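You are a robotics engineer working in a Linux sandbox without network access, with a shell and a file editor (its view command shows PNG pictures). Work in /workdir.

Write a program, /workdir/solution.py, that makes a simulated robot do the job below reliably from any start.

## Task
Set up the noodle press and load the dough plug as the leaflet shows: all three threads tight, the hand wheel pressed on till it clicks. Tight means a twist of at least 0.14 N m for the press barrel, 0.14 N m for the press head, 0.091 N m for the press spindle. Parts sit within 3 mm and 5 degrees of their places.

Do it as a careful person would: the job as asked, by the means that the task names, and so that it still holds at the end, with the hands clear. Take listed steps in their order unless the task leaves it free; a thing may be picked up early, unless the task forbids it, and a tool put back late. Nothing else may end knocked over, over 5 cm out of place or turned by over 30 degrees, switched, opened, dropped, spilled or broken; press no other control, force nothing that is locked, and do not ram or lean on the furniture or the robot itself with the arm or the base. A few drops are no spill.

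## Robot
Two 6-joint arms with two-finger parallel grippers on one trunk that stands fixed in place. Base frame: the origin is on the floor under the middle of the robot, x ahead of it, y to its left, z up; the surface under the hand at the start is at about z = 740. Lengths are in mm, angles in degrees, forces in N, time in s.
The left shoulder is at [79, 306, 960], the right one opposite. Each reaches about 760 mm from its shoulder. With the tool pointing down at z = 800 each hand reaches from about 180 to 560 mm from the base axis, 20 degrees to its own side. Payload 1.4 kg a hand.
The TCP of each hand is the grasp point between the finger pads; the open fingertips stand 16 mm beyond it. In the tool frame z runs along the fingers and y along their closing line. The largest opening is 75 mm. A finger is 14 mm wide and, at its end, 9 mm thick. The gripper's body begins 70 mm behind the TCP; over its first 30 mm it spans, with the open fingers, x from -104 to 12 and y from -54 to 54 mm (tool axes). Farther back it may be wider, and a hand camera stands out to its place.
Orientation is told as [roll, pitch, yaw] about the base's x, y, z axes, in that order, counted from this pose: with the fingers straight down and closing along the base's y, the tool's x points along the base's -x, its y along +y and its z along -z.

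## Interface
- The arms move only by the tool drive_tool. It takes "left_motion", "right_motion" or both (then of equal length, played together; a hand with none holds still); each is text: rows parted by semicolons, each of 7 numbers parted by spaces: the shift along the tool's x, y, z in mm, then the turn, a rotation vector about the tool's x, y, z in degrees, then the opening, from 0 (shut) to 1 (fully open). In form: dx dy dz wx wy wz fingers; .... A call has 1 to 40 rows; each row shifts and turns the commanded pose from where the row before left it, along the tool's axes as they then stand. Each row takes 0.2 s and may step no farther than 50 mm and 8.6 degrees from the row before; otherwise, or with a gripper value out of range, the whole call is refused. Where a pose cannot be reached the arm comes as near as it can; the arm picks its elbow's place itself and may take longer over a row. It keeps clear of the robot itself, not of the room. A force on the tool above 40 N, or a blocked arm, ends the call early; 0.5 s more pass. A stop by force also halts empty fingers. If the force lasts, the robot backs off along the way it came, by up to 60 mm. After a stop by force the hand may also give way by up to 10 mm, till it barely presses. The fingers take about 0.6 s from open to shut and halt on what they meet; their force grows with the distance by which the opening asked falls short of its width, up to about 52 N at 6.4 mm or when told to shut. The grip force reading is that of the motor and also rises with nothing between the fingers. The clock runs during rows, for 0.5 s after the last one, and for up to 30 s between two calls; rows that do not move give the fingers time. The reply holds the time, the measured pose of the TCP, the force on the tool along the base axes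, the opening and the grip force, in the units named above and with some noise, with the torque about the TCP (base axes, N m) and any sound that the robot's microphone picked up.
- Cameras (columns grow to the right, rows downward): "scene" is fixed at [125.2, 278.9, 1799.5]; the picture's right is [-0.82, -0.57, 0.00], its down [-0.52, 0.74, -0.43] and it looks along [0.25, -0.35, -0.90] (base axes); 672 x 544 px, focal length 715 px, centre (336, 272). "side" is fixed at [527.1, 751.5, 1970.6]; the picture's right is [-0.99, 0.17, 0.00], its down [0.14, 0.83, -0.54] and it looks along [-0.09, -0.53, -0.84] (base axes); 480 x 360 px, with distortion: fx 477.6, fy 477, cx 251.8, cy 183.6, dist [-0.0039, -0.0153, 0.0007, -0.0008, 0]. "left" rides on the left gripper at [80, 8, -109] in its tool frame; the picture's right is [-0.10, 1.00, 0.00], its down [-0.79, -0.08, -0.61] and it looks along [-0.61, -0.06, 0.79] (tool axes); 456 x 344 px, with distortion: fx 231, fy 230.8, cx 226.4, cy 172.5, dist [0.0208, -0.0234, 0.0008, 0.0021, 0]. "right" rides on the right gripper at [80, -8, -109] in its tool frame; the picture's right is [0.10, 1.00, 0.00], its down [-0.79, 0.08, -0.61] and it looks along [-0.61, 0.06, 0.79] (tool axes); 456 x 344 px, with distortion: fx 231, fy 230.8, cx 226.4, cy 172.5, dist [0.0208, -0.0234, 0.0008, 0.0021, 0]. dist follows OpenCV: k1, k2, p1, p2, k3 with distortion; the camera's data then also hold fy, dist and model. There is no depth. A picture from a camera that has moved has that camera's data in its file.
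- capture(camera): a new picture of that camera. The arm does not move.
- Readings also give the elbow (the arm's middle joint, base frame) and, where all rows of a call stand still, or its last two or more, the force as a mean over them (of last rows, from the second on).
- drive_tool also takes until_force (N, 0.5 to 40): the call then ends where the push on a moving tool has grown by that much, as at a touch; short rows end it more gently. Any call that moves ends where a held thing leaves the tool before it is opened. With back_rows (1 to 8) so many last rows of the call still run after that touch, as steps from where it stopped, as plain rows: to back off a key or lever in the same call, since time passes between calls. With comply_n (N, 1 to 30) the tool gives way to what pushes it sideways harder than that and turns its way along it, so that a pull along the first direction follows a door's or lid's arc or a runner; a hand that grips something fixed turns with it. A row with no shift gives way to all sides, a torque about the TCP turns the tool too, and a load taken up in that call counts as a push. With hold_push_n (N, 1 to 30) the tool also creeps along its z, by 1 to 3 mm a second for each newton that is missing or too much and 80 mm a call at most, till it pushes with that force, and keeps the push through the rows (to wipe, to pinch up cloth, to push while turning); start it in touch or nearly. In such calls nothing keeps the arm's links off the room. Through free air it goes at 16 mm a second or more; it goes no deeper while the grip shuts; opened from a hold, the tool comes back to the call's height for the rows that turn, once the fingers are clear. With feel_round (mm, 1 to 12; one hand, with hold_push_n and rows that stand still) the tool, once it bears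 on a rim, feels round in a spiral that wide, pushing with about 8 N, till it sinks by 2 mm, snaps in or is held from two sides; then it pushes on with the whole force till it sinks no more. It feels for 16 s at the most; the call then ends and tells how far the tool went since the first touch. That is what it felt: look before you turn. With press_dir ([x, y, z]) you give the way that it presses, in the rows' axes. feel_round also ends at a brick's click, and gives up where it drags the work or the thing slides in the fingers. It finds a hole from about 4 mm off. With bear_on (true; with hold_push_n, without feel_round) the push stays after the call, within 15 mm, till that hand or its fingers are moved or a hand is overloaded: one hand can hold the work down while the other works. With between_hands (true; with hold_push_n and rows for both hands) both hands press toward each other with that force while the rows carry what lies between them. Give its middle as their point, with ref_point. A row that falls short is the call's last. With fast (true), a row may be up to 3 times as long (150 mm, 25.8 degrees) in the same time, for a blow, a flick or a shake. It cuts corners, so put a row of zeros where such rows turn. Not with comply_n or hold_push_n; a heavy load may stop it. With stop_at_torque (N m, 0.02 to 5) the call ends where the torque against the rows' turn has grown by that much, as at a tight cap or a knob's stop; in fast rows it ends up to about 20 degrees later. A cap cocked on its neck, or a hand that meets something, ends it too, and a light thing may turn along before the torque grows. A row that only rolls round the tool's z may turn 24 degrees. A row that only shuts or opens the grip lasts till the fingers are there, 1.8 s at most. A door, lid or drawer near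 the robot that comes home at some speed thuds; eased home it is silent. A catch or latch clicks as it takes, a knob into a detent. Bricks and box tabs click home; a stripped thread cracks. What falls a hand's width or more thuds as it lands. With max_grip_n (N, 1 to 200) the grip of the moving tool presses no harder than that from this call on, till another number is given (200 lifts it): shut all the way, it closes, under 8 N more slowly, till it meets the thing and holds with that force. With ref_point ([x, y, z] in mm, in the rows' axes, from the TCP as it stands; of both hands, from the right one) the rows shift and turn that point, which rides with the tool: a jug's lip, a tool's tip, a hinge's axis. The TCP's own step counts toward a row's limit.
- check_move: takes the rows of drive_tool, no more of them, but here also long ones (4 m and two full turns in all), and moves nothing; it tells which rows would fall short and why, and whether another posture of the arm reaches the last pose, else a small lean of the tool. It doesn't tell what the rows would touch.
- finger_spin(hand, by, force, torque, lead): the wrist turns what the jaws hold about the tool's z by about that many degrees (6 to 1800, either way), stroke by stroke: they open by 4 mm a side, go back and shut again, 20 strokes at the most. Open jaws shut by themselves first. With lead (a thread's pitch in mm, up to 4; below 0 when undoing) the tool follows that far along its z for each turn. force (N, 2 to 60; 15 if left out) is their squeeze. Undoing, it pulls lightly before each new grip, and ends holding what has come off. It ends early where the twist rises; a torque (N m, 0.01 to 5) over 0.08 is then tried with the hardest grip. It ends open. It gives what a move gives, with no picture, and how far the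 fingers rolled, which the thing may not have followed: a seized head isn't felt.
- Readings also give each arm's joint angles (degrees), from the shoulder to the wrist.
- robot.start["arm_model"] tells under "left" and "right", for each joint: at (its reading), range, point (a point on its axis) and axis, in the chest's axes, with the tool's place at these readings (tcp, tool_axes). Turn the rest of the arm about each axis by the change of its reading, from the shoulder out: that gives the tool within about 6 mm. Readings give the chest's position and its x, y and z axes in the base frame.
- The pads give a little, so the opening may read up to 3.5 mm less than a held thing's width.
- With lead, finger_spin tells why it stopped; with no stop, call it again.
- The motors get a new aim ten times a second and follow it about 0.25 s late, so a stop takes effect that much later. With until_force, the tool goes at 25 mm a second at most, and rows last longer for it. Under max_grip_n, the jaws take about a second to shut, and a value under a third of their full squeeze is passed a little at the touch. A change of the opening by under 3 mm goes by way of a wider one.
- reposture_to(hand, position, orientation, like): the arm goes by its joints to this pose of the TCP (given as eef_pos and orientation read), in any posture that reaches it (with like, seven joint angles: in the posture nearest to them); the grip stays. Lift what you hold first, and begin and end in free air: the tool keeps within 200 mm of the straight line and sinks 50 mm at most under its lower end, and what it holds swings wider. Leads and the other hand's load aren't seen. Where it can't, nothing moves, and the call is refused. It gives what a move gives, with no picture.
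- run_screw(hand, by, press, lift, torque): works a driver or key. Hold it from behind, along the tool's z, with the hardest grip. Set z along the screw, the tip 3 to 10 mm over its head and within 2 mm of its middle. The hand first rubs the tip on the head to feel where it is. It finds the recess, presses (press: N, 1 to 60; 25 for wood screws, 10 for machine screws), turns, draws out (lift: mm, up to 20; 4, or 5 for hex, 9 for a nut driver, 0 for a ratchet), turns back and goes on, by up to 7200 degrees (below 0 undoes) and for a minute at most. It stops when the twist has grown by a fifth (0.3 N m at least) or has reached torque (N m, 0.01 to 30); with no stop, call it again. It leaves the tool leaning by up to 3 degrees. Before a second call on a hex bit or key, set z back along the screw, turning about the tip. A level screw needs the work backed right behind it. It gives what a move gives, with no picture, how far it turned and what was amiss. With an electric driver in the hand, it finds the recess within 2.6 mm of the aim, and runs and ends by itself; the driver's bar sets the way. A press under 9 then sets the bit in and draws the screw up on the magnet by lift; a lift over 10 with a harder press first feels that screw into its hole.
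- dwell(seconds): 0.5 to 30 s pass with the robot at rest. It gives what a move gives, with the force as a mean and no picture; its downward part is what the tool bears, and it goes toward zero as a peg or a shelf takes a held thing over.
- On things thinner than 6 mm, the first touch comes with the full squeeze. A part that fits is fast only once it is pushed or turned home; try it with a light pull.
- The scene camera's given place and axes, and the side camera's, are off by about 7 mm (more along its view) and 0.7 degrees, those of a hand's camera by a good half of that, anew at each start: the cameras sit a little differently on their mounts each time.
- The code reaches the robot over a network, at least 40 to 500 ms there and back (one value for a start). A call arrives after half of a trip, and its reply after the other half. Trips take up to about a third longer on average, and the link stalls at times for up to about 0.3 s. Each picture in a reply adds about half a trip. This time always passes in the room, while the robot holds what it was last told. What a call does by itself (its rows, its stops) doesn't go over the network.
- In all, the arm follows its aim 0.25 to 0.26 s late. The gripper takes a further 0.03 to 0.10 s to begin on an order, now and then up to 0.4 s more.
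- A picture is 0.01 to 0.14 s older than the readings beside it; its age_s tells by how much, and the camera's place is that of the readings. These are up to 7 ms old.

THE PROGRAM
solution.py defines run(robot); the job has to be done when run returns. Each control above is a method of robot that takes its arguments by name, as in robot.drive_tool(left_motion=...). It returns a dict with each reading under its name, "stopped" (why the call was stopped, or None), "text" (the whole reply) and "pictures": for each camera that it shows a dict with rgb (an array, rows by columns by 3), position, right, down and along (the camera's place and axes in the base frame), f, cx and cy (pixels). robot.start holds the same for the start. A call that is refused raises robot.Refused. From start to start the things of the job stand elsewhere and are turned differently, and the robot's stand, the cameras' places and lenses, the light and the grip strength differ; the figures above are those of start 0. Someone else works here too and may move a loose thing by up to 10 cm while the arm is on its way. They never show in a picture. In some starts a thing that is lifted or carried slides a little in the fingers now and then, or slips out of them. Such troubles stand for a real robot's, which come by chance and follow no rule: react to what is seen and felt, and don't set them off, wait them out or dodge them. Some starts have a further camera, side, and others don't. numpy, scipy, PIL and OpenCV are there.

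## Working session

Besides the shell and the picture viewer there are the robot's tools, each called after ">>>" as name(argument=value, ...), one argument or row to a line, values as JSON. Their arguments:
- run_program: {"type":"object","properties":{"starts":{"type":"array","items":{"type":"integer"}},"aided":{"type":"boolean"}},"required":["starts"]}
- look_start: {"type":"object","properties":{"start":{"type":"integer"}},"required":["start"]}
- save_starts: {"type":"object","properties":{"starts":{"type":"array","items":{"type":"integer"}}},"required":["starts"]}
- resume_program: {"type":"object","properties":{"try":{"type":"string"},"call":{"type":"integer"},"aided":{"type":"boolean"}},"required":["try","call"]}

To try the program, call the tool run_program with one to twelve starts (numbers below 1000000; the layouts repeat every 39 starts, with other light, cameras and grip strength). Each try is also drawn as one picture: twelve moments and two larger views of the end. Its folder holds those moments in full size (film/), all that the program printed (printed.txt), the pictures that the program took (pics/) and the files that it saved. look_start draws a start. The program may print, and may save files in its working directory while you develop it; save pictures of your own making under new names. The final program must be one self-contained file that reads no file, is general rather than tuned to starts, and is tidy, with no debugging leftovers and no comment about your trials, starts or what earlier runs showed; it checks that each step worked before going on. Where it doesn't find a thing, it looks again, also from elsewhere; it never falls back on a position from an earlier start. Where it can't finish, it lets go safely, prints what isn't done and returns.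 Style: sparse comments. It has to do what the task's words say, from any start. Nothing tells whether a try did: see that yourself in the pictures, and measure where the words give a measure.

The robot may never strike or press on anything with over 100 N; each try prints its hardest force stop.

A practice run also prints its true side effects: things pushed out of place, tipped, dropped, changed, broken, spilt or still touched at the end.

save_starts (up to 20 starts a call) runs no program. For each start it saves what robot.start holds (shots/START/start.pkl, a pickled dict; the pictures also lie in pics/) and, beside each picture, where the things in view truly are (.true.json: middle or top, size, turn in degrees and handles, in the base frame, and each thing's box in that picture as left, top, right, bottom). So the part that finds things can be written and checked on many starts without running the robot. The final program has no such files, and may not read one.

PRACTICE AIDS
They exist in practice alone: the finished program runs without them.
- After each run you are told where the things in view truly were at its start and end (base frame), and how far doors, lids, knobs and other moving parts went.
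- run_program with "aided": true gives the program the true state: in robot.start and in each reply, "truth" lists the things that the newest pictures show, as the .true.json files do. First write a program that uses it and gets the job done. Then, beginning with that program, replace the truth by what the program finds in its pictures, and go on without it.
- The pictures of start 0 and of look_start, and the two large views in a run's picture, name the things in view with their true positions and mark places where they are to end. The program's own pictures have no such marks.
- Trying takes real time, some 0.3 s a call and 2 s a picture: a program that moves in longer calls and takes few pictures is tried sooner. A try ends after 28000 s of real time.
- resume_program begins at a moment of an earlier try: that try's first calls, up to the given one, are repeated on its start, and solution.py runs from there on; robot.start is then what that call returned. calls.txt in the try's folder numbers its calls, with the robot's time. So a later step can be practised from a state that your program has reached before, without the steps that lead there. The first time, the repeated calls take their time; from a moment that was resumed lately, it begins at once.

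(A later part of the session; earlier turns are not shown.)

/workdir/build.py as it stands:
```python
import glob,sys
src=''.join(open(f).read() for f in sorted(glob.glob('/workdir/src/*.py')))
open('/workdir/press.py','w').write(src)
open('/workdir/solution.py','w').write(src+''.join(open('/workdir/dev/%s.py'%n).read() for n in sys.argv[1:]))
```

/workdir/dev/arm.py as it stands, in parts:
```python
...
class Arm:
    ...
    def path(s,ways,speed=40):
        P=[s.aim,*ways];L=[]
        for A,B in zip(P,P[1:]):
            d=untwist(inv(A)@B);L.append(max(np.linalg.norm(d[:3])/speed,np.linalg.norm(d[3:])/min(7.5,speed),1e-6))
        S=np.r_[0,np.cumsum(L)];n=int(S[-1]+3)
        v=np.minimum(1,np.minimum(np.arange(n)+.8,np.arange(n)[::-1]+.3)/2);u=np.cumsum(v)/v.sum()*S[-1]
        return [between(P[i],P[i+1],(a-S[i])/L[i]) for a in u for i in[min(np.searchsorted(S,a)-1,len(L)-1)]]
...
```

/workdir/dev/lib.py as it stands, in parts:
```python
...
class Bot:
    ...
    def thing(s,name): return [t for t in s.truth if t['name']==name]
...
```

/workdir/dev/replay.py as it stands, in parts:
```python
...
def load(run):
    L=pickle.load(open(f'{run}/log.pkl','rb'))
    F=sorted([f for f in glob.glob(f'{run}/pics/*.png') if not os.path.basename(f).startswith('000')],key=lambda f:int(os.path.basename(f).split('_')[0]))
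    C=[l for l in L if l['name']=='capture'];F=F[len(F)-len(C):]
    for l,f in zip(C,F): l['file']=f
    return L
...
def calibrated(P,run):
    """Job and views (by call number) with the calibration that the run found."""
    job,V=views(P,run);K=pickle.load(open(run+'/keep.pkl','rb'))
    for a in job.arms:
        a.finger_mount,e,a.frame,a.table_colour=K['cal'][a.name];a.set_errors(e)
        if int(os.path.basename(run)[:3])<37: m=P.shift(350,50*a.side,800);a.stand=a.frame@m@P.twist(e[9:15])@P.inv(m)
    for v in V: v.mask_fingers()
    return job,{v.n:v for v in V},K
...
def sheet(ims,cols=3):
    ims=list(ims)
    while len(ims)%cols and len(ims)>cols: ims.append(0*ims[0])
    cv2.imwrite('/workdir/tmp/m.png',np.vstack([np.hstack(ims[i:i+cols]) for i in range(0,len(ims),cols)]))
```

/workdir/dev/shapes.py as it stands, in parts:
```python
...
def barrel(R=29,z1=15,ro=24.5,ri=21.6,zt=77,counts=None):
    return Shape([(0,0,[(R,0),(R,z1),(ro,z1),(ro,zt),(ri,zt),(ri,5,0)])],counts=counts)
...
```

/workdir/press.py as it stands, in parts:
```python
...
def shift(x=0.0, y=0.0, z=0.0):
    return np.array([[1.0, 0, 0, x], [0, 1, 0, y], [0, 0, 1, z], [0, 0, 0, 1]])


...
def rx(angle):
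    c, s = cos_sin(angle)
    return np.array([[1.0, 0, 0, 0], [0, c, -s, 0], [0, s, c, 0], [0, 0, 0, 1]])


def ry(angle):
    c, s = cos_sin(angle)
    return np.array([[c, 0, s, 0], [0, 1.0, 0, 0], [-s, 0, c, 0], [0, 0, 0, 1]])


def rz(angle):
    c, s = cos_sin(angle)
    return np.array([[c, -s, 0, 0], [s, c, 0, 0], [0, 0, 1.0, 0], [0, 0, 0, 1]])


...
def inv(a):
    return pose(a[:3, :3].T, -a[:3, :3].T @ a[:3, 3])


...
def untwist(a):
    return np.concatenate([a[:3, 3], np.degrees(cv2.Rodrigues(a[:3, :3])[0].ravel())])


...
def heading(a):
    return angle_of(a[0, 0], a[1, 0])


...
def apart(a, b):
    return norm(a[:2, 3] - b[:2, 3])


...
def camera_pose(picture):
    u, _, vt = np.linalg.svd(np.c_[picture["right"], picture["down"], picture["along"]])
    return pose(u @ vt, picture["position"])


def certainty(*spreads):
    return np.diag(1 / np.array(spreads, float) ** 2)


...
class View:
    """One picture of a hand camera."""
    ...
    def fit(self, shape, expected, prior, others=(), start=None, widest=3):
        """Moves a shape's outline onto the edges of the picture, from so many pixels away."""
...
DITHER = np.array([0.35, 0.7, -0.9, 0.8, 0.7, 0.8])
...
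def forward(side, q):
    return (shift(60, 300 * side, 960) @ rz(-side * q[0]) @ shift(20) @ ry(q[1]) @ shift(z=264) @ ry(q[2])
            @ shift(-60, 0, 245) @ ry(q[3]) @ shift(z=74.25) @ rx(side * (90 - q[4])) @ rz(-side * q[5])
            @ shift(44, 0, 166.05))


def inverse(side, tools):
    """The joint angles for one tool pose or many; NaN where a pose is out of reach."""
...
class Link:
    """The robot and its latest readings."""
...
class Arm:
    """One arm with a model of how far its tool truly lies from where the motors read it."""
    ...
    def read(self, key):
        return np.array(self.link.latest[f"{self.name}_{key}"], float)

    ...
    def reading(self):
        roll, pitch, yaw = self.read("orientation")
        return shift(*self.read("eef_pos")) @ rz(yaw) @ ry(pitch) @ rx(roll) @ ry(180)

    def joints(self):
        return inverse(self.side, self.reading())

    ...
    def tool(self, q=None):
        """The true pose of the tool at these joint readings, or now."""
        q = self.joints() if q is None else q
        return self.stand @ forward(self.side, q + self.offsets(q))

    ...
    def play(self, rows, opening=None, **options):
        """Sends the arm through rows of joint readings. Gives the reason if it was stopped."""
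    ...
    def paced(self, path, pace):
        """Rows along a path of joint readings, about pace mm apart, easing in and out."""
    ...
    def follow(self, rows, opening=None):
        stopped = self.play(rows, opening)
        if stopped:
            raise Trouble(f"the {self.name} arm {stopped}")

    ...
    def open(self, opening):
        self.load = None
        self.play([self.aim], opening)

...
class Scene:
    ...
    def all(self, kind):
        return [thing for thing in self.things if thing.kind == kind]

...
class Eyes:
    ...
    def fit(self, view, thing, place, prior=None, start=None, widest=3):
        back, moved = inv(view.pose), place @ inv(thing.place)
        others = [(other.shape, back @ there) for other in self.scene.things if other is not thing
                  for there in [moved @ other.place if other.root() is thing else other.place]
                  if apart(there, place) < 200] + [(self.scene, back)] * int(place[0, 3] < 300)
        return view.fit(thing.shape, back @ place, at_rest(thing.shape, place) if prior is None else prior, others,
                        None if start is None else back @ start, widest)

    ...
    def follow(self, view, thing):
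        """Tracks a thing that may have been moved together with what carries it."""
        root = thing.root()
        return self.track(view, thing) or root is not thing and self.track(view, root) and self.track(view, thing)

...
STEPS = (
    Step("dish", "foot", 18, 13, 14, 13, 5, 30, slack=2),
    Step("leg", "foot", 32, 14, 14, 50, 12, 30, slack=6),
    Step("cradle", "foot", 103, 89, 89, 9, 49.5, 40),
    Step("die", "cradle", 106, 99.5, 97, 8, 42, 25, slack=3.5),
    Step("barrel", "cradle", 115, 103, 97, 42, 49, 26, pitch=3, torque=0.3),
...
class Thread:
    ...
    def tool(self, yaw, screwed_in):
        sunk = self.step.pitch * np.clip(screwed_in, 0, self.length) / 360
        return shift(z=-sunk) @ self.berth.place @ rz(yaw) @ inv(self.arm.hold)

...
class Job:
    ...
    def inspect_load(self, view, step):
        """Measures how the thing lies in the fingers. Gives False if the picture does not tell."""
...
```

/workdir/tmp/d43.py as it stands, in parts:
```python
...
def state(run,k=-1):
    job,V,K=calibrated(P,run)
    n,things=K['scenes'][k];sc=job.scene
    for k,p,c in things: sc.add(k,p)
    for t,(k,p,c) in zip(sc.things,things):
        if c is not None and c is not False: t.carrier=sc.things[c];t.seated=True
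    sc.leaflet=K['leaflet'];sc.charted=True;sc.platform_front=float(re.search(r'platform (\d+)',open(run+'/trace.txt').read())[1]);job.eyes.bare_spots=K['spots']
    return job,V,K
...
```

```bash
cd /workdir; ls runs/042_start207 runs/042_start207/pics | head -12; ls runs/042_start207/pics | grep png | tail -50 | tr '\n' ' '; echo; awk '$4=="capture"{printf "%s(%d) ", $1,$2}' runs/042_start207/calls.txt | cut -d' ' -f 85-; awk '/======== plug/,/======== head/' runs/043_start207/trace.txt | cut -c1-190 | grep -v feel_round
```

```text
runs/042_start207:
calls.txt
film
film.png
pics
printed.txt
solution.py

runs/042_start207/pics:
000_left.json
000_left.png
000_right.json
685_right.png 693_right.png 697_right.png 704_right.png 711_right.png 718_right.png 722_right.png 729_right.png 742_right.png 744_right.png 750_right.png 755_right.png 758_right.png 765_right.png 773_right.png 780_right.png 783_right.png 790_right.png 797_right.png 804_right.png 807_right.png 814_right.png 822_right.png 829_right.png 832_right.png 839_right.png 846_right.png 853_right.png 857_right.png 862_right.png 871_right.png 873_right.png 878_right.png 883_right.png 886_right.png 893_right.png 900_right.png 907_right.png 910_right.png 918_right.png 925_right.png 932_right.png 936_right.png 943_right.png 950_right.png 957_right.png 960_right.png 967_right.png 975_right.png 982_right.png 
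353(780) 356(789) 361(799) 403(900) 408(910) 447(1008) 452(1018) 493(1122) 500(1135) 514(1166) 516(1171) 522(1181) 527(1189) 530(1200) 537(1214) 544(1227) 547(1233) 563(1276) 570(1289) 577(1302) 584(1315) 588(1323) 595(1336) 602(1349) 609(1362) 613(1369) 620(1383) 627(1395) 634(1408) 638(1415) 645(1428) 652(1440) 659(1453) 663(1464) 670(1478) 682(1502) 684(1507) 690(1517) 695(1525) 698(1536) 705(1549) 712(1561) 719(1575) 722(1580) 729(1593) 736(1606) 743(1618) 746(1624) 753(1636) 760(1649) 767(1662) 770(1667) 777(1680) 784(1693) 791(1705) 795(1716) 800(1725) 808(1742) 810(1747) 815(1755) 820(1763) 823(1774) 830(1787) 837(1799) 844(1812) 847(1817) 854(1829) 861(1842) 868(1855) 872(1861) 879(1874) 886(1887) 893(1899) 896(1904) 903(1917) 910(1930) 917(1942) 
 313  673.3 fit_part ======== plug cpu76
 315  679.5   track plug True q0.84/137 [312.4 -462.0 740.2] y-0 l0.2 true[312 -459 740] t0 err[0.4 -3.0 0.2]
 315  679.5   track piston True q0.88/128 [318.5 -243.7 739.8] y0 l0.2 true[318 -243 740] t0 err[0.5 -0.7 -0.2]
 315  679.5   track saucer True q0.89/57 [377.0 -446.6 738.5] y-0 l0.8 true[379 -441 740] t0 err[-2.0 -5.6 -1.5]
 319  685.9   track plug True q0.88/136 [312.9 -460.6 740.4] y-0 l0.2 true[312 -459 740] t0 err[0.9 -1.6 0.4]
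 322  691.2   shut F[1 -1 2] Mz-0.02 w37.0 z779.4
 322  691.2   take_hold right tilt0 q[-26 28 120 31 91 -46] left[1.0 -0.8 0.9 0.0 0.3 -0.1]
 324  693.7   load q0.87/99 best0.87 of 81   d [0.6 -0.6 0.6 -0.4 0.5 0.0] [308.9 -460.4 774.4] y0 l1.2 true[309 -458 774] t1 err[-0.1 -2.4 0.4]
 324  693.7 put berth [322.5 -31.6 894.0] y-103 l0.0
 327  705.0   load q0.85/99 best0.86 of 81   d [0.0 -0.0 -0.3 -0.0 0.3 0.0] [320.2 -33.9 938.1] y27 l0.3 true[320 -34 939] t1 err[0.2 0.1 -0.9]
 327  705.0   track barrel True q0.84/239 [321.7 -31.9 836.5] y-103 l1.0 true[323 -30 837] t0 err[-1.3 -1.9 -0.5]
 331  712.7   load q0.86/99 best0.86 of 81   d [-0.0 -0.0 0.0 0.0 -0.0 0.0] [321.8 -32.4 923.5] y27 l0.2 true[321 -32 924] t1 err[0.8 -0.4 -0.5]
 331  712.7   track barrel True q0.83/242 [321.8 -32.7 836.6] y-103 l1.3 true[323 -30 837] t0 err[-1.2 -2.7 -0.4]
 331  712.7   line_up (130, None) tilt1 q[46 32 66 79 90 -1] bias[0.1 0.1 -0.4 0.2 0.1 0.0]
 339  732.8   sink True off[-0.0 0.8 -2.3] F[-1 0 -0] Mz-0.01 w37.0 z930.9 true[321 -32 893] t1 err[0.9 0.1 -0.7]
 342  737.0 check 
 343  737.0   check  q0.87/58 [0.8 0.2 -1.0 -0.4 1.5 0.0] true[322 -31 855] t0 err[-0.2 -1.7 -0.4]
 343  737.0 fit_part ======== piston cpu81
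 345  742.2   track piston True q0.85/128 [318.9 -245.2 740.6] y-0 l0.0 true[318 -243 740] t0 err[0.9 -2.2 0.6]
 345  742.2   track foot True q0.81/305 [320.7 -34.3 742.0] y-0 l0.3 true[323 -31 740] t0 err[-2.3 -3.3 2.0]
 345  742.2   track saucer True q0.90/46 [376.4 -442.5 739.2] y-0 l0.7 true[379 -441 740] t0 err[-2.6 -1.5 -0.8]
 348  747.0   track piston True q0.85/127 [319.0 -244.8 740.9] y-0 l0.3 true[318 -243 740] t0 err[1.0 -1.8 0.9]
 352  754.0   shut F[-0 -1 -0] Mz-0.02 w16.9 z776.8
 352  754.0   take_hold right tilt10 q[14 18 136 16 91 -6] left[-1.1 0.2 -1.4 0.0 -0.1 0.1]
 354  756.5   load q0.86/90 best0.86 of 81   d [0.6 -0.4 0.8 -0.1 -0.3 0.0] [316.8 -246.4 777.4] y0 l0.3 true[316 -245 777] t0 err[0.8 -1.4 0.4]
 354  756.5 put berth [321.8 -32.7 896.6] y-103 l0.0
 357  766.0   load q0.86/90 best0.87 of 81   d [0.2 -0.0 -0.3 0.1 -0.1 -0.0] [321.9 -33.2 955.4] y27 l0.3 true[321 -35 957] t0 err[0.9 1.8 -1.6]
 357  766.0   track barrel True q0.82/249 [322.1 -31.9 837.5] y-103 l0.8 true[323 -30 837] t0 err[-0.9 -1.9 0.5]
 360  772.5   load q0.86/90 best0.87 of 81   d [-0.1 -0.1 0.1 -0.3 0.5 0.0] [321.1 -33.1 925.8] y27 l0.9 true[320 -34 927] t1 err[1.1 0.9 -1.2]
 360  772.5   track barrel True q0.79/237 [322.3 -32.8 836.4] y-103 l0.9 true[323 -30 837] t0 err[-0.7 -2.8 -0.6]
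 360  772.5   line_up (130, None) tilt9 q[47 23 79 67 91 -1] bias[0.0 0.0 0.0 0.0 0.0 0.0]
 372  806.9   sink True off[2.0 1.5 -1.8] F[-1 -0 -1] Mz-0.01 w16.9 z929.9 true[322 -31 896] t0 err[2.4 -0.1 -1.4]
 375  811.2 check 
 376  811.2   check  q0.88/65 [2.7 -0.1 -0.7 -1.3 -0.0 0.0] true[323 -31 895] t0 err[-0.7 -1.8 -0.6]
 376  811.2 fit_part ======== head cpu86
```

```bash
cd /workdir; cat > tmp/uu.py <<'E'
import sys,glob,os,json,cv2,numpy as np
sys.path[:0]=['/workdir','/workdir/dev']
from replay import sheet
def caps(run):
    C=[int(l.split()[0]) for l in open(run+'/calls.txt') if 'capture' in l]
    F=sorted([f for f in glob.glob(run+'/pics/*.png') if not os.path.basename(f).startswith('000')],key=lambda f:int(os.path.basename(f).split('_')[0]))
    return dict(zip(C,F[len(F)-len(C):]))
if __name__=='__main__':
    r,ns=sys.argv[1].split(':');run='runs/%s_start%s'%tuple(r.split('_'));M=caps(run);ims=[]
    for n in map(int,ns.split(',')):
        while n not in M: n-=1
        im=(255*(cv2.imread(M[n])/255)**.75).astype(np.uint8);cv2.putText(im,'%s:%d'%(r,n),(5,18),0,.55,(0,255,255),2);ims.append(im)
    sheet(ims,3)
E
awk '$4=="capture"{printf "%s(%d) ", $1,$2}' runs/042_start207/calls.txt | cut -d' ' -f 66-90; python tmp/uu.py 042_207:356,361,403,408,452,500,522,544,570; cat runs/042_start207/pics/685_right.json | head -c 900
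```

```text
231(504) 236(512) 239(520) 244(530) 252(546) 254(550) 260(560) 265(568) 268(577) 275(591) 314(699) 316(706) 321(714) 326(721) 329(733) 332(739) 342(760) 344(765) 348(772) 353(780) 356(789) 361(799) 403(900) 408(910) 447(1008)
{"position": [268.7, -103.2, 1063.9], "right": [-0.8307, 0.5557, -0.0331], "down": [0.3964, 0.6322, 0.6657], "along": [0.3909, 0.5399, -0.7455], "f": 231.0, "cx": 226.4, "cy": 172.5, "fy": 230.8, "dist": [0.0208, -0.0234, 0.0008, 0.0021, 0], "model": "radial", "age_s": 0.042}
```

View /workdir/tmp/m.png

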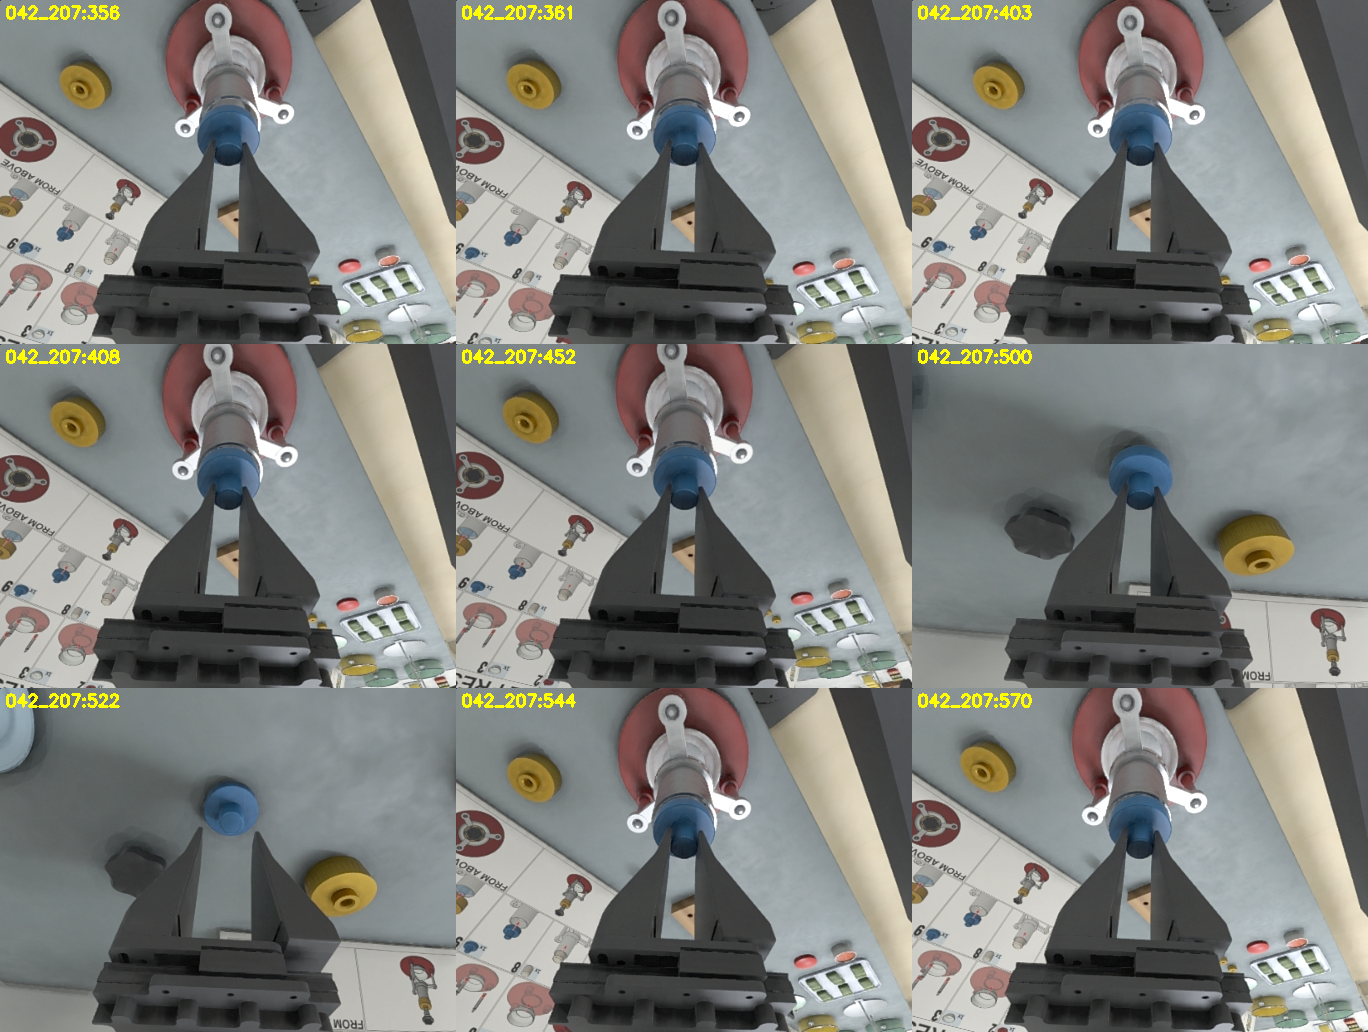

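```bash
cd /workdir; cat > tmp/u2.py <<'E'
from uu import *
import press as P
np.set_printoptions(suppress=True,precision=1,linewidth=200)
run='runs/042_start207';M=caps(run)
p0=json.load(open(run+'/pics/000_right.json'))
import pickle
L=pickle.load(open('runs/043_start207/log.pkl','rb'));r=L[0]['r']
roll,pitch,yaw=r['right_orientation'];T0=P.shift(*r['right_eef_pos'])@P.rz(yaw)@P.ry(pitch)@P.rx(roll)@P.ry(180)
mount=P.inv(T0)@P.camera_pose(p0)
for n,f in M.items():
    if 340<n<700:
        T=P.camera_pose(json.load(open(f[:-3]+'json')))@P.inv(mount)
        print(n,T[:3,3],P.inverse(-1,T))
E
cd tmp; python u2.py; cd ..; python - <<'E'
import pickle,numpy as np
L=pickle.load(open('/workdir/runs/043_start207/log.pkl','rb'))
for n in range(356,374):
    r=L[n]['r']
    if 'right_eef_pos' in r: print(n,r['right_eef_pos'],r['right_contact_force'],r['right_joint angles'])
E
awk '/======== piston/,/======== head/' runs/043_start207/trace.txt | grep feel_round | cut -c1-170
```

```text
356 [322.1, -29.9, 994.6] [-1.2, -2.3, -1.4] [46.4, 23.1, 0.0, 72.5, 73.4, 91.0, -0.5]
358 [322.2, -29.2, 963.7] [0.7, 1.0, -0.1] [46.4, 23.0, 0.0, 79.6, 66.6, 91.0, -0.5]
359 [321.7, -28.7, 965.1] [-1.5, -1.1, -0.8] [46.5, 23.0, 0.0, 79.3, 66.9, 91.0, -0.6]
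361 [322.1, -29.0, 954.0] [1.7, 1.0, 0.4] [46.5, 22.4, 0.0, 82.7, 63.5, 91.2, -0.4]
362 [320.9, -29.8, 951.9] [0.7, 1.5, 1.2] [46.6, 22.0, 0.0, 83.8, 62.7, 91.2, -0.3]
363 [321.8, -30.2, 951.6] [-5.0, -4.2, 0.7] [46.4, 21.7, 0.0, 84.2, 62.2, 91.2, -0.4]
364 [321.4, -29.7, 951.4] [-0.1, -0.6, 1.4] [46.5, 21.9, 0.0, 83.9, 62.5, 91.0, -0.5]
365 [321.3, -29.5, 951.2] [-0.1, -0.1, 4.5] [46.6, 21.9, 0.0, 83.9, 62.5, 91.2, -0.5]
366 [321.6, -29.4, 955.1] [-0.8, -1.0, -1.4] [46.6, 22.1, 0.0, 82.9, 63.5, 91.2, -0.5]
367 [322.3, -28.8, 956.2] [-1.1, -2.2, -0.7] [46.5, 22.1, 0.0, 82.6, 63.6, 91.2, -0.5]
368 [324.2, -27.8, 950.5] [3.0, 4.3, -0.3] [46.4, 22.2, 0.0, 83.8, 61.8, 91.0, -0.6]
369 [324.1, -27.3, 946.6] [1.5, 1.4, 1.2] [46.4, 22.2, 0.0, 84.7, 60.8, 91.1, -0.5]
370 [324.2, -27.1, 942.7] [1.0, 1.0, 1.2] [46.4, 22.4, 0.0, 85.3, 60.1, 91.0, -0.6]
371 [324.0, -27.2, 937.3] [0.9, 1.2, -0.4] [46.4, 22.4, 0.0, 86.5, 58.9, 91.0, -0.5]
372 [324.4, -27.2, 933.5] [-0.9, -0.3, -0.9] [46.4, 22.9, 0.0, 86.7, 58.5, 90.8, -0.6]
373 [325.3, -27.1, 933.6] [-0.6, -0.9, -1.2] [46.3, 23.0, 0.0, 86.5, 58.6, 90.8, -0.7]
 364  785.4   feel_round r1.7 f2.5 F[-0 -1 1] Mz0.01 w16.9 z947.8 true[320 -34 914] t0 err[1.5 0.6 -1.5] 
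 365  789.1   feel_round r2.4 f3.5 F[-0 -0 4] Mz0.02 w16.9 z947.6 true[320 -34 914] t0 err[1.5 0.7 -1.7] Traceback (most recent call last):
  File "/workdir/tmp/u2.py", line 4, in <module>
    run='runs/042_start207';M=caps(run)
                              ~~~~^^^^^
  File "/workdir/tmp/uu.py", line 5, in caps
    C=[int(l.split()[0]) for l in open(run+'/calls.txt') if 'capture' in l]
                                  ~~~~^^^^^^^^^^^^^^^^^^
FileNotFoundError: [Errno 2] No such file or directory: 'runs/042_start207/calls.txt'
```

```bash
cd /workdir; python tmp/u2.py
```

```text
342 [320.  -31.9 962.5] [46.7 31.4 68.  78.6 90.7 -4.3]
344 [ 318.5 -245.8  818.6] [ 13.4  18.1 122.6  38.3  90.8  -6.1]
348 [ 320.5 -243.3  802.7] [ 13.8  20.8 123.3  34.9  90.8  -6. ]
353 [ 318.8 -243.4  812.1] [ 13.8  19.3 122.7  37.2  90.8  -5.9]
356 [321.8 -30.2 973. ] [46.6 33.3 62.8 82.8 90.5 -3.8]
361 [322.5 -28.6 961.8] [46.5 33.1 65.6 79.8 90.2 -4.2]
403 [320.7 -33.1 975.7] [46.4 32.4 63.6 82.7 90.5 -4. ]
408 [322.7 -29.4 959.7] [46.6 29.9 70.8 75.1 90.5 -4.2]
447 [316.5 -33.7 990.3] [46.6 29.1 65.  82.  90.3 -3.7]
452 [322.1 -28.4 959.4] [46.6 28.2 73.2 72.8 90.3 -3.9]
493 [ 424.2 -264.4  819.1] [ 6.6 32.9 99.1 42.3 91.3 -3.2]
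500 [ 431.1 -257.7  785.9] [  7.2  37.  100.7  35.3  90.8  -2.6]
514 [286.  -66.4 933.9] [ 47.   -1.3 117.6  38.   91.4  -2.9]
516 [ 423.  -265.1  821.3] [ 6.4 36.4 93.2 49.2 91.  -3.2]
522 [ 429.4 -261.8  802.8] [ 6.7 39.7 92.3 47.  90.9 -3. ]
527 [ 424.8 -259.6  810. ] [ 7.  38.9 92.  49.  90.9 -2.6]
530 [314.2 -37.9 973. ] [46.5 31.4 66.  82.4 90.3 -3.8]
537 [318.3 -31.7 956.8] [46.7 34.1 65.6 81.1 90.2 -4.3]
544 [320.3 -30.4 958.4] [46.7 33.2 66.5 79.7 90.4 -4.2]
547 [320.7 -29.9 963.2] [46.6 32.3 66.6 79.5 90.2 -4.3]
563 [314.9 -35.9 979.3] [46.8 30.4 65.8 82.1 90.7 -3.7]
570 [319.  -30.9 958.8] [46.8 28.2 73.5 73.4 90.6 -3.8]
577 [319.5 -33.1 959.8] [46.6 27.7 74.  73.3 90.9 -3.8]
584 [320.2 -32.  959. ] [46.8 26.8 75.4 71.6 91.1 -4.2]
588 [314.5 -36.8 991.6] [46.7 26.7 68.2 79.9 90.6 -4. ]
595 [319.7 -31.5 960.5] [46.7 27.6 73.9 73.  90.6 -4.2]
602 [320.6 -31.  959.9] [46.9 27.6 74.1 72.6 91.1 -3.8]
609 [320.  -31.9 958.8] [46.8 27.7 74.1 72.9 90.9 -4.1]
613 [314.9 -37.  988.1] [46.8 27.4 68.  80.1 90.9 -3.8]
620 [319.1 -31.8 958.2] [46.8 27.8 74.1 73.  90.7 -3.9]
627 [319.6 -32.  959.9] [46.9 28.7 72.5 74.5 91.1 -4. ]
634 [316.7 -32.7 958.9] [46.9 28.1 73.6 74.  90.6 -4. ]
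638 [315.7 -35.7 989.4] [46.9 26.9 68.3 79.4 91.1 -3.9]
645 [318.5 -32.9 958.2] [46.8 27.5 74.6 72.8 91.  -4. ]
652 [319.2 -31.7 958.6] [47.  24.2 79.2 68.  91.4 -3.6]
659 [318.8 -33.2 957.7] [47.1 24.5 78.9 68.6 91.7 -3.9]
663 [ 419.9 -264.3  814.4] [  7.   29.7 105.2  35.8  92.   -3. ]
670 [ 425.5 -258.   783.7] [  7.8  35.  104.9  31.4  92.1  -2.2]
682 [287.1 -67.2 935.3] [ 46.7  -1.2 117.1  38.5  91.   -3.8]
684 [ 425.2 -266.5  821.6] [ 6.1 36.7 92.6 49.4 91.  -3.8]
690 [ 427.9 -260.4  802.6] [ 6.9 39.3 93.  46.4 90.8 -3.1]
695 [ 424.9 -257.9  810.4] [ 7.2 38.6 92.4 48.5 90.8 -2.5]
698 [317.9 -39.8 972.2] [45.9 31.  66.7 81.5 90.2 -4.4]
```

```bash
cd /workdir; python build.py; cat > tmp/u3.py <<'E'
from d43 import *
from uu import caps
import json
run='runs/043_start207'
job,V,K=calibrated(P,run)
k=[i for i,(n,t) in enumerate(K['scenes']) if n<=343][-1]
job,V,K=state(run,k);sc=job.scene;arm=job.arms[0];L=load(run)
job.link.latest=dict(L[356]['r']);M=caps('runs/042_start207')
def view(n):
    p=json.load(open(M[n][:-3]+'json'));p['rgb']=cv2.imread(M[n])[:,:,::-1].copy();return P.View(arm,p)
step=P.STEPS[6];thing=sc.all('piston')[0];barrel=sc.all('barrel')[0];arm.opening=0
def pl(p): return '%s tilt%s'%(p[:3,3],np.degrees(p[:2,2]))
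if __name__=='__main__':
  for first,pre,ns in ((353,348,[356,361,403,408,447,452,493,500]),(527,522,[530,537,544,547,563,570,577,584,588,595,602,609,613,620,627,634,638,645,652,659,663,670])):
    v=view(first);tool=arm.tool(v.joints)
    arm.hold=arm.first_hold=P.inv(tool)@P.shift(*(tool@P.PAD)[:3,3])@P.shift(z=-27.5)
    arm.load=thing;thing.place=tool@arm.hold
    for n in [first]+ns:
        v=view(n);thing.place=arm.tool(v.joints)@arm.hold;f0=arm.first_hold
        r=job.inspect_load(v,step)
        f=job.eyes.fit(v,thing,thing.place,P.certainty(*[.1]*6),widest=1)
        s='%d %s q%.2f %s piston %s hold %s'%(n,r,f.quality,'slid' if f0 is not arm.first_hold else '    ',pl(thing.place),P.untwist(P.inv(P.ry(180))@arm.hold@P.rz(-P.heading(P.inv(P.ry(180))@arm.hold)))[:5])
        if P.apart(thing.place,barrel.place)<30:
            t=job.eyes.follow(v,barrel);s+=' barrel %s %s'%(t,pl(barrel.place))
        print(s);thing.setbacks=1
E
python tmp/u3.py
```

```text
353 True q0.88      piston [ 316.1 -246.   776.9] tilt[-0.1  0. ] hold [ -0.1  -0.6 -35.7  -0.1  -0.3]
356 True q0.84      piston [320.6 -35.2 934.1] tilt[-0.1  0.4] hold [  0.2  -0.8 -36.3  -0.4  -0. ] barrel True [321.6 -32.4 836.2] tilt[0.2 1.1]
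361 True q0.83      piston [320.7 -33.9 923.2] tilt[ 0.3 -0. ] hold [ -0.2  -0.7 -35.9  -0.2   0.2] barrel True [322.3 -33.7 835.5] tilt[0.4 1.3]
403 True q0.85 slid piston [318.1 -39.3 937.5] tilt[3.2 3.3] hold [ -1.8  -0.7 -35.6  -0.    4.6] barrel True [323.1 -32.  836.3] tilt[-0.3  0.7]
408 True q0.86      piston [321.2 -34.8 920.8] tilt[1. 1.] hold [ -1.6  -0.8 -35.9  -0.    4.3] barrel True [323.  -31.4 837.7] tilt[-0.6 -0.1]
447 True q0.86      piston [314.3 -39.1 952.1] tilt[2.8 2.2] hold [ -2.6  -0.7 -35.3   0.1   6. ] barrel True [323.2 -30.3 838.2] tilt[-0.7 -0.9]
452 True q0.86      piston [320.2 -33.8 921. ] tilt[1.5 0.8] hold [ -2.7  -0.6 -35.2   0.2   6. ] barrel True [323.1 -31.5 838.6] tilt[-0.6 -0.5]
493 True q0.86      piston [ 421.5 -266.2  783.5] tilt[3.5 0.6] hold [ -3.8  -0.7 -34.7  -0.1   8.2]
500 True q0.86      piston [ 428.5 -259.4  751. ] tilt[2.5 0.1] hold [ -4.1  -0.8 -34.4  -0.3   8.4]
527 True q0.86      piston [ 426.1 -260.8  774.8] tilt[-0.2  0.2] hold [  3.4  -0.6 -34.7  -0.3  -1.1]
530 True q0.84      piston [314.9 -41.  935.2] tilt[0.1 0.2] hold [  3.5  -0.9 -35.2  -0.4  -1. ] barrel True [322.3 -30.9 838.6] tilt[-0.2 -0.4]
537 True q0.84      piston [317.9 -35.9 919.5] tilt[1.3 1.3] hold [  2.8  -0.9 -34.6  -0.4  -0.3] barrel True [322.6 -32.1 837.7] tilt[-0.2 -0.6]
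544 True q0.83      piston [319.1 -34.9 922. ] tilt[1.6 1.7] hold [  1.2  -0.5 -33.7  -0.2   1.6] barrel True [322.4 -31.1 838.2] tilt[-0.5 -0.5]
547 True q0.84      piston [321.5 -32.5 925.5] tilt[-0.6 -0.9] hold [  3.4  -0.7 -35.   -0.1  -0.8] barrel True [323.  -31.7 838.7] tilt[-0.8 -0.5]
563 True q0.80      piston [314.4 -40.  942.7] tilt[1.4 1.8] hold [  1.   -0.7 -33.9  -0.2   2.6] barrel True [322.8 -31.4 839.1] tilt[-0.5 -0.4]
570 True q0.81      piston [319.3 -34.3 921.9] tilt[-0.7 -0.7] hold [  1.   -0.7 -33.9  -0.1   2.5] barrel True [323.3 -31.9 838.9] tilt[-0.6 -0.6]
577 True q0.81      piston [319.1 -37.  923.6] tilt[-0.7 -0.2] hold [  0.   -0.4 -33.2  -0.2   3.1] barrel True [322.9 -31.7 838.8] tilt[-0.5 -0.5]
584 True q0.79      piston [321.3 -34.9 922. ] tilt[-2.1 -1.3] hold [  1.1  -0.7 -34.   -0.2   2.3] barrel True [322.7 -31.9 838.6] tilt[-0.7 -0.5]
588 True q0.82      piston [315.2 -39.4 955.1] tilt[-0.8 -0.6] hold [  0.8  -0.7 -33.7  -0.1   2.9] barrel True [323.5 -31.1 838.6] tilt[-0.8 -1. ]
595 True q0.81      piston [320.1 -34.6 923.7] tilt[-1.2 -1.3] hold [  1.   -0.5 -33.8  -0.    2.3] barrel True [323.3 -31.8 839. ] tilt[-0.7 -0.6]
602 True q0.80      piston [321.4 -34.2 923. ] tilt[-2.  -1.1] hold [  1.   -0.5 -33.8  -0.2   2.2] barrel True [323.1 -31.4 838.9] tilt[-0.8 -0.6]
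609 True q0.77      piston [320.4 -35.1 922.2] tilt[-1.6 -1.2] hold [  1.   -0.4 -33.6  -0.1   1.9] barrel True [322.7 -31.8 839. ] tilt[-0.6 -0.5]
613 True q0.86 slid piston [314.8 -40.7 951.3] tilt[2.7 2.9] hold [ -0.1  -0.7 -33.9   0.2   7.1] barrel True [323.2 -30.7 838.8] tilt[-0.8 -1. ]
620 True q0.85      piston [318.7 -35.9 921.2] tilt[2.7 2.4] hold [ -0.2  -0.6 -34.    0.4   7.3] barrel True [323.2 -32.2 838.8] tilt[-0.6 -0.6]
627 True q0.81      piston [317.9 -37.5 924.1] tilt[3.9 4.4] hold [ -1.6  -0.4 -32.8   0.3   8.7] barrel True [322.3 -30.9 838.9] tilt[-0.7 -0.5]
634 True q0.82      piston [316.  -37.1 921.9] tilt[3.4 2.9] hold [ -0.1  -0.6 -34.    0.4   7.3] barrel True [322.6 -31.5 838.7] tilt[-0.6 -0.6]
638 True q0.86      piston [316.  -39.2 952.5] tilt[2.1 2.3] hold [ -0.1  -0.6 -33.9   0.4   7.1] barrel True [323.6 -30.9 838.8] tilt[-0.8 -1. ]
645 True q0.84      piston [318.1 -37.2 921.3] tilt[2.7 2.7] hold [ -0.3  -0.6 -33.9   0.4   7.5] barrel True [322.8 -31.2 838.4] tilt[-0.6 -0.8]
652 True q0.84      piston [320.3 -34.8 921.6] tilt[-0.3  0.2] hold [ -0.1  -0.6 -33.8   0.4   7.1] barrel True [323.6 -31.9 838.2] tilt[-0.7 -0.6]
659 True q0.83      piston [320.2 -36.6 920.2] tilt[-0.2  0.9] hold [  0.1  -0.8 -34.3   0.2   7.1] barrel True [322.8 -31.3 838.1] tilt[-0.7 -0.4]
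663 True q0.86      piston [ 422.4 -266.   780.1] tilt[-0.5  0.7] hold [ -0.3  -0.6 -33.8   0.1   7.7]
670 True q0.86      piston [ 427.2 -260.   750.1] tilt[0.2 0.8] hold [ -0.7  -0.7 -33.4   0.    8. ]
```

```bash
cd /workdir; cat > dev/lim.py <<'E'

def run(robot):
    np.set_printoptions(suppress=True, precision=1, linewidth=200)
    print([j['range'] for j in robot.start['arm_model']['right']['joints']] if 'joints' in robot.start['arm_model']['right'] else robot.start['arm_model']['right'])
    link = Link(robot); arm = Arm(link, 'right')
    home = np.array([25., 25, 70, 78, 90, 0])
    def report(tag):
        arm.follow([home + s * DITHER * 2 for s in (1, -1, .8, -.65, .5, -.35, .2, -.1, 0, 0)])
        print(tag, (arm.reading() - forward(-1, home))[:3, 3], arm.joints() - home)
    arm.play(arm.paced(np.linspace(arm.aim, home, 9), 30)); report('home')
    for joint, values in ((3, (86, 88, 89, 90, 91, 92, 94, 97)), (2, (33, 30, 28))):
        for v in values:
            q = home.copy(); q[joint] = v
            if joint == 2: q[1] = 35
            r = arm.play(arm.paced(np.linspace(home, q, 5), 30) + [q] * 2)
            print(joint, v, r, arm.joints(), link.latest['text'][:0], [l for l in link.latest['text'].split('\n') if not l.startswith(('left', 'right', 'chest', 't:'))])
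            arm.play(arm.paced(np.linspace(arm.aim, home, 5), 30)); report('   back')
E
python build.py lim
```

```text
(no output)
```

>>> run_program(
  starts=[207],
  aided=true,
)

```text
start 207: the program ran to its end; ended at 78 s after 39 calls; force stops 0; side effects: none; picture: runs/044_start207/film.png
truly, at the start (base frame, mm): press foot middle [323.0, -31.0, 756.0], turned -91.0 degrees; noodle dish middle [396.0, 149.0, 754.0], turned 93.0 degrees; press leg middle [509.0, 350.0, 790.0], turned -97.0 degrees; press leg middle [503.0, 300.0, 790.0], turned -97.0 degrees; press leg middle [497.0, 250.0, 790.0], turned -97.0 degrees; press cradle middle [333.0, 302.0, 748.0], turned 32.0 degrees; noodle die middle [277.0, -160.0, 749.0], turned 101.0 degrees; dough plug middle [312.0, -459.0, 760.0], turned 26.0 degrees; piston middle [318.0, -243.0, 755.0], turned 144.0 degrees; press barrel middle [480.0, 10.0, 778.0], turned 7.0 degrees; press head middle [488.0, -143.0, 757.0], turned -133.0 degrees; press spindle middle [516.0, 88.0, 767.0], turned -10.0 degrees; hand wheel middle [499.0, -331.0, 753.0], turned -81.0 degrees; dough saucer middle [379.0, -441.0, 747.0], turned -124.0 degrees; pin rack middle [500.0, 275.0, 753.0], turned -97.0 degrees; leaflet middle [675.0, -29.0, 873.0], turned -87.0 degrees
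truly, at the end (base frame, mm): press foot middle [323.0, -31.0, 756.0], turned -91.0 degrees; noodle dish middle [396.0, 149.0, 754.0], turned 93.0 degrees; press leg middle [509.0, 350.0, 790.0], turned -97.0 degrees; press leg middle [503.0, 300.0, 790.0], turned -97.0 degrees; press leg middle [497.0, 250.0, 790.0], turned -97.0 degrees; press cradle middle [333.0, 302.0, 748.0], turned 32.0 degrees; noodle die middle [277.0, -160.0, 749.0], turned 101.0 degrees; dough plug middle [312.0, -459.0, 760.0], turned 26.0 degrees; piston middle [318.0, -243.0, 755.0], turned 144.0 degrees; press barrel middle [480.0, 10.0, 778.0], turned 7.0 degrees; press head middle [488.0, -143.0, 757.0], turned -133.0 degrees; press spindle middle [516.0, 88.0, 767.0], turned -10.0 degrees; hand wheel middle [499.0, -331.0, 753.0], turned -81.0 degrees; pin rack middle [500.0, 275.0, 753.0], turned -97.0 degrees; leaflet middle [675.0, -29.0, 873.0], turned -87.0 degrees; dough saucer middle [379.0, -441.0, 747.0], turned -124.0 degrees
{'at': [16.42, 13.96, 0.0, 93.74, 72.31, 89.73, 16.46], 'range': [[-148.0, 173.0], [-88.0, 118.0], [0.0, 0.0], [2.0, 175.0], [-88.0, 88.0], [2.0, 178.0], [-118.0, 118.0]], 'point': [[60.0, -300.0, -40.9], [79.2, -294.3, 0.0], [79.2, -294.3, 0.0], [140.3, -276.3, 256.2], [381.7, -205.2, 238.9], [419.5, -194.0, 164.8], [381.6, -205.0, 129.6]], 'axis': [[0.0, 0.0, 1.0], [-0.2827, 0.9592, 0.0], [0.0, 0.0, 0.0], [-0.2827, 0.9592, 0.0], [-0.2827, 0.9592, 0.0], [-0.9592, -0.2827, 0.0003], [-0.0016, 0.0045, -1.0]], 'slides': [False, False, False, False, False, False, False], 'tcp': [337.4, -204.4, -1.4], 'tool_axes': [[-1.0, 0.0006, 0.0016], [0.0006, 1.0, 0.0045], [-0.0016, 0.0045, -1.0]]}
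home [-0.4 -0.4  0.7] [ 0.   0.1 -0.3  0.4  0.1 -0.2]
3 86 None [25.2 25.4 69.5 86.1 90.1  0.2]  []
   back [0.3 1.2 0.6] [ 0.2  0.2 -0.4  0.2  0.1  0.2]
3 88 None [25.1 24.9 70.5 87.6 90.   0.1]  []
   back [0.1 0.4 0.1] [ 0.1  0.2 -0.3  0.2 -0.  -0. ]
3 89 None [25.2 24.4 71.7 87.6 90.2  0.1]  []
   back [ 0.2  1.5 -0.1] [ 0.2  0.3 -0.4  0.2  0.   0.4]
3 90 None [25.3 24.4 71.9 87.6 90.1  0.4]  []
   back [ 2.4  1.8 -0.9] [ 0.1 -0.2  0.4 -1.   0.1  0.2]
3 91 fell short [25.2 24.5 71.2 87.5 89.9  0.3]  []
   back [0.1 0.3 0.3] [ 0.1 -0.   0.  -0.1  0.1  0.1]
3 92 fell short [25.1 25.2 69.9 87.7 90.1  0.3]  []
   back [-1.1 -0.4 -0.7] [ 0.  -0.1  0.3 -0.   0.   0.2]
3 94 fell short [24.9 24.7 71.  87.7 90.   0.1]  []
   back [-0.1 -0.1 -1.3] [ 0.1  0.1  0.1 -0.1  0.2  0.1]
3 97 fell short [25.1 24.7 71.1 87.7 89.8 -0. ]  []
   back [-0.5  0.5 -1.6] [ 0.1 -0.   0.4 -0.3 -0.1 -0. ]
2 33 None [25.  35.7 32.  78.5 90.1  0.1]  []
   back [-0.3  1.  -0. ] [ 0.1  0.  -0.   0.  -0.2  0.1]
2 30 None [25.1 36.3 27.6 79.1 90.2  0.2]  []
   back [-0.   0.4  0.4] [ 0.1  0.1 -0.2  0.1 -0.  -0. ]
2 28 None [25.  33.8 30.5 76.7 90.  -0. ]  []
   back [-0.   1.2  0.3] [ 0.2  0.1 -0.3  0.1  0.1  0.2]
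```

```bash
cd /workdir; python - <<'E'
import re
s=open('dev/lim.py').read()
s=s.replace("print([j['range']","0 and print([j['range']").replace("((3, (86, 88, 89, 90, 91, 92, 94, 97)), (2, (33, 30, 28)))","((3, (88.6,) * 5 + (89.3,) * 5 + (90,) * 5), )")
s=s.replace("print(joint, v, r, arm.joints(), link.latest['text'][:0], [l for l in link.latest['text'].split('\\n') if not l.startswith(('left', 'right', 'chest', 't:'))])","print(v, r, end=' ')")
open('dev/lim.py','w').write(s)
E
python build.py lim
```

```text
(no output)
```

>>> run_program(
  starts=[207],
  aided=true,
)

```text
start 207: the program ran to its end; ended at 99 s after 54 calls; force stops 0; side effects: none; picture: runs/045_start207/film.png
truly, at the start (base frame, mm): press foot middle [323.0, -31.0, 756.0], turned -91.0 degrees; noodle dish middle [396.0, 149.0, 754.0], turned 93.0 degrees; press leg middle [509.0, 350.0, 790.0], turned -97.0 degrees; press leg middle [503.0, 300.0, 790.0], turned -97.0 degrees; press leg middle [497.0, 250.0, 790.0], turned -97.0 degrees; press cradle middle [333.0, 302.0, 748.0], turned 32.0 degrees; noodle die middle [277.0, -160.0, 749.0], turned 101.0 degrees; dough plug middle [312.0, -459.0, 760.0], turned 26.0 degrees; piston middle [318.0, -243.0, 755.0], turned 144.0 degrees; press barrel middle [480.0, 10.0, 778.0], turned 7.0 degrees; press head middle [488.0, -143.0, 757.0], turned -133.0 degrees; press spindle middle [516.0, 88.0, 767.0], turned -10.0 degrees; hand wheel middle [499.0, -331.0, 753.0], turned -81.0 degrees; dough saucer middle [379.0, -441.0, 747.0], turned -124.0 degrees; pin rack middle [500.0, 275.0, 753.0], turned -97.0 degrees; leaflet middle [675.0, -29.0, 873.0], turned -87.0 degrees
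truly, at the end (base frame, mm): press foot middle [323.0, -31.0, 756.0], turned -91.0 degrees; noodle dish middle [396.0, 149.0, 754.0], turned 93.0 degrees; press leg middle [509.0, 350.0, 790.0], turned -97.0 degrees; press leg middle [503.0, 300.0, 790.0], turned -97.0 degrees; press leg middle [497.0, 250.0, 790.0], turned -97.0 degrees; press cradle middle [333.0, 302.0, 748.0], turned 32.0 degrees; noodle die middle [277.0, -160.0, 749.0], turned 101.0 degrees; dough plug middle [312.0, -459.0, 760.0], turned 26.0 degrees; piston middle [318.0, -243.0, 755.0], turned 144.0 degrees; press barrel middle [480.0, 10.0, 778.0], turned 7.0 degrees; press head middle [488.0, -143.0, 757.0], turned -133.0 degrees; press spindle middle [516.0, 88.0, 767.0], turned -10.0 degrees; hand wheel middle [499.0, -331.0, 753.0], turned -81.0 degrees; pin rack middle [500.0, 275.0, 753.0], turned -97.0 degrees; leaflet middle [675.0, -29.0, 873.0], turned -87.0 degrees; dough saucer middle [379.0, -441.0, 747.0], turned -124.0 degrees
home [-0.1 -0.5  0.2] [-0.  -0.2  0.2 -0.1  0.1  0.2]
88.6 None    back [0.3 0.6 0.4] [ 0.1  0.1 -0.3  0.2  0.1 -0.1]
88.6 None    back [ 0.8  0.8 -1.2] [ 0.2  0.3 -0.2 -0.   0.2  0.1]
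88.6 None    back [-0.   1.2  0.5] [ 0.2  0.1 -0.3  0.2  0.   0.3]
88.6 None    back [ 0.5  0.6 -0.8] [ 0.   0.3 -0.2  0.   0.   0.1]
88.6 None    back [ 0.6  2.2 -0.7] [ 0.3  0.2 -0.2 -0.2  0.   0.1]
89.3 fell short    back [-0.6 -0.4 -0.8] [-0.  -0.3  0.7 -0.4 -0.  -0. ]
89.3 fell short    back [-0.  -0.1 -0.8] [-0.   0.1  0.1 -0.1 -0.  -0.1]
89.3 None    back [ 1.5  1.4 -2.1] [ 0.1 -0.1  0.6 -1.  -0.1  0.1]
89.3 None    back [ 0.8  1.1 -1.1] [ 0.2 -0.3  0.6 -0.9  0.2  0.3]
89.3 None    back [ 1.1  1.1 -1.9] [ 0.1 -0.5  1.1 -1.3 -0.  -0. ]
90 fell short    back [0.1 0.7 0.1] [ 0.1  0.1 -0.2  0.1  0.1  0.2]
90 fell short    back [-0.3  0.2 -0. ] [ 0.  -0.2  0.2 -0.2 -0.1  0. ]
90 fell short    back [-0.3 -0.3 -0. ] [ 0.  -0.   0.   0.1  0.1 -0.2]
90 fell short    back [-0.2 -0.1 -0.4] [-0.   0.   0.1  0.  -0.1  0.1]
90 fell short    back [-0.2  0.1 -0.2] [ 0.1 -0.2  0.3 -0.2  0.2  0.1]
```

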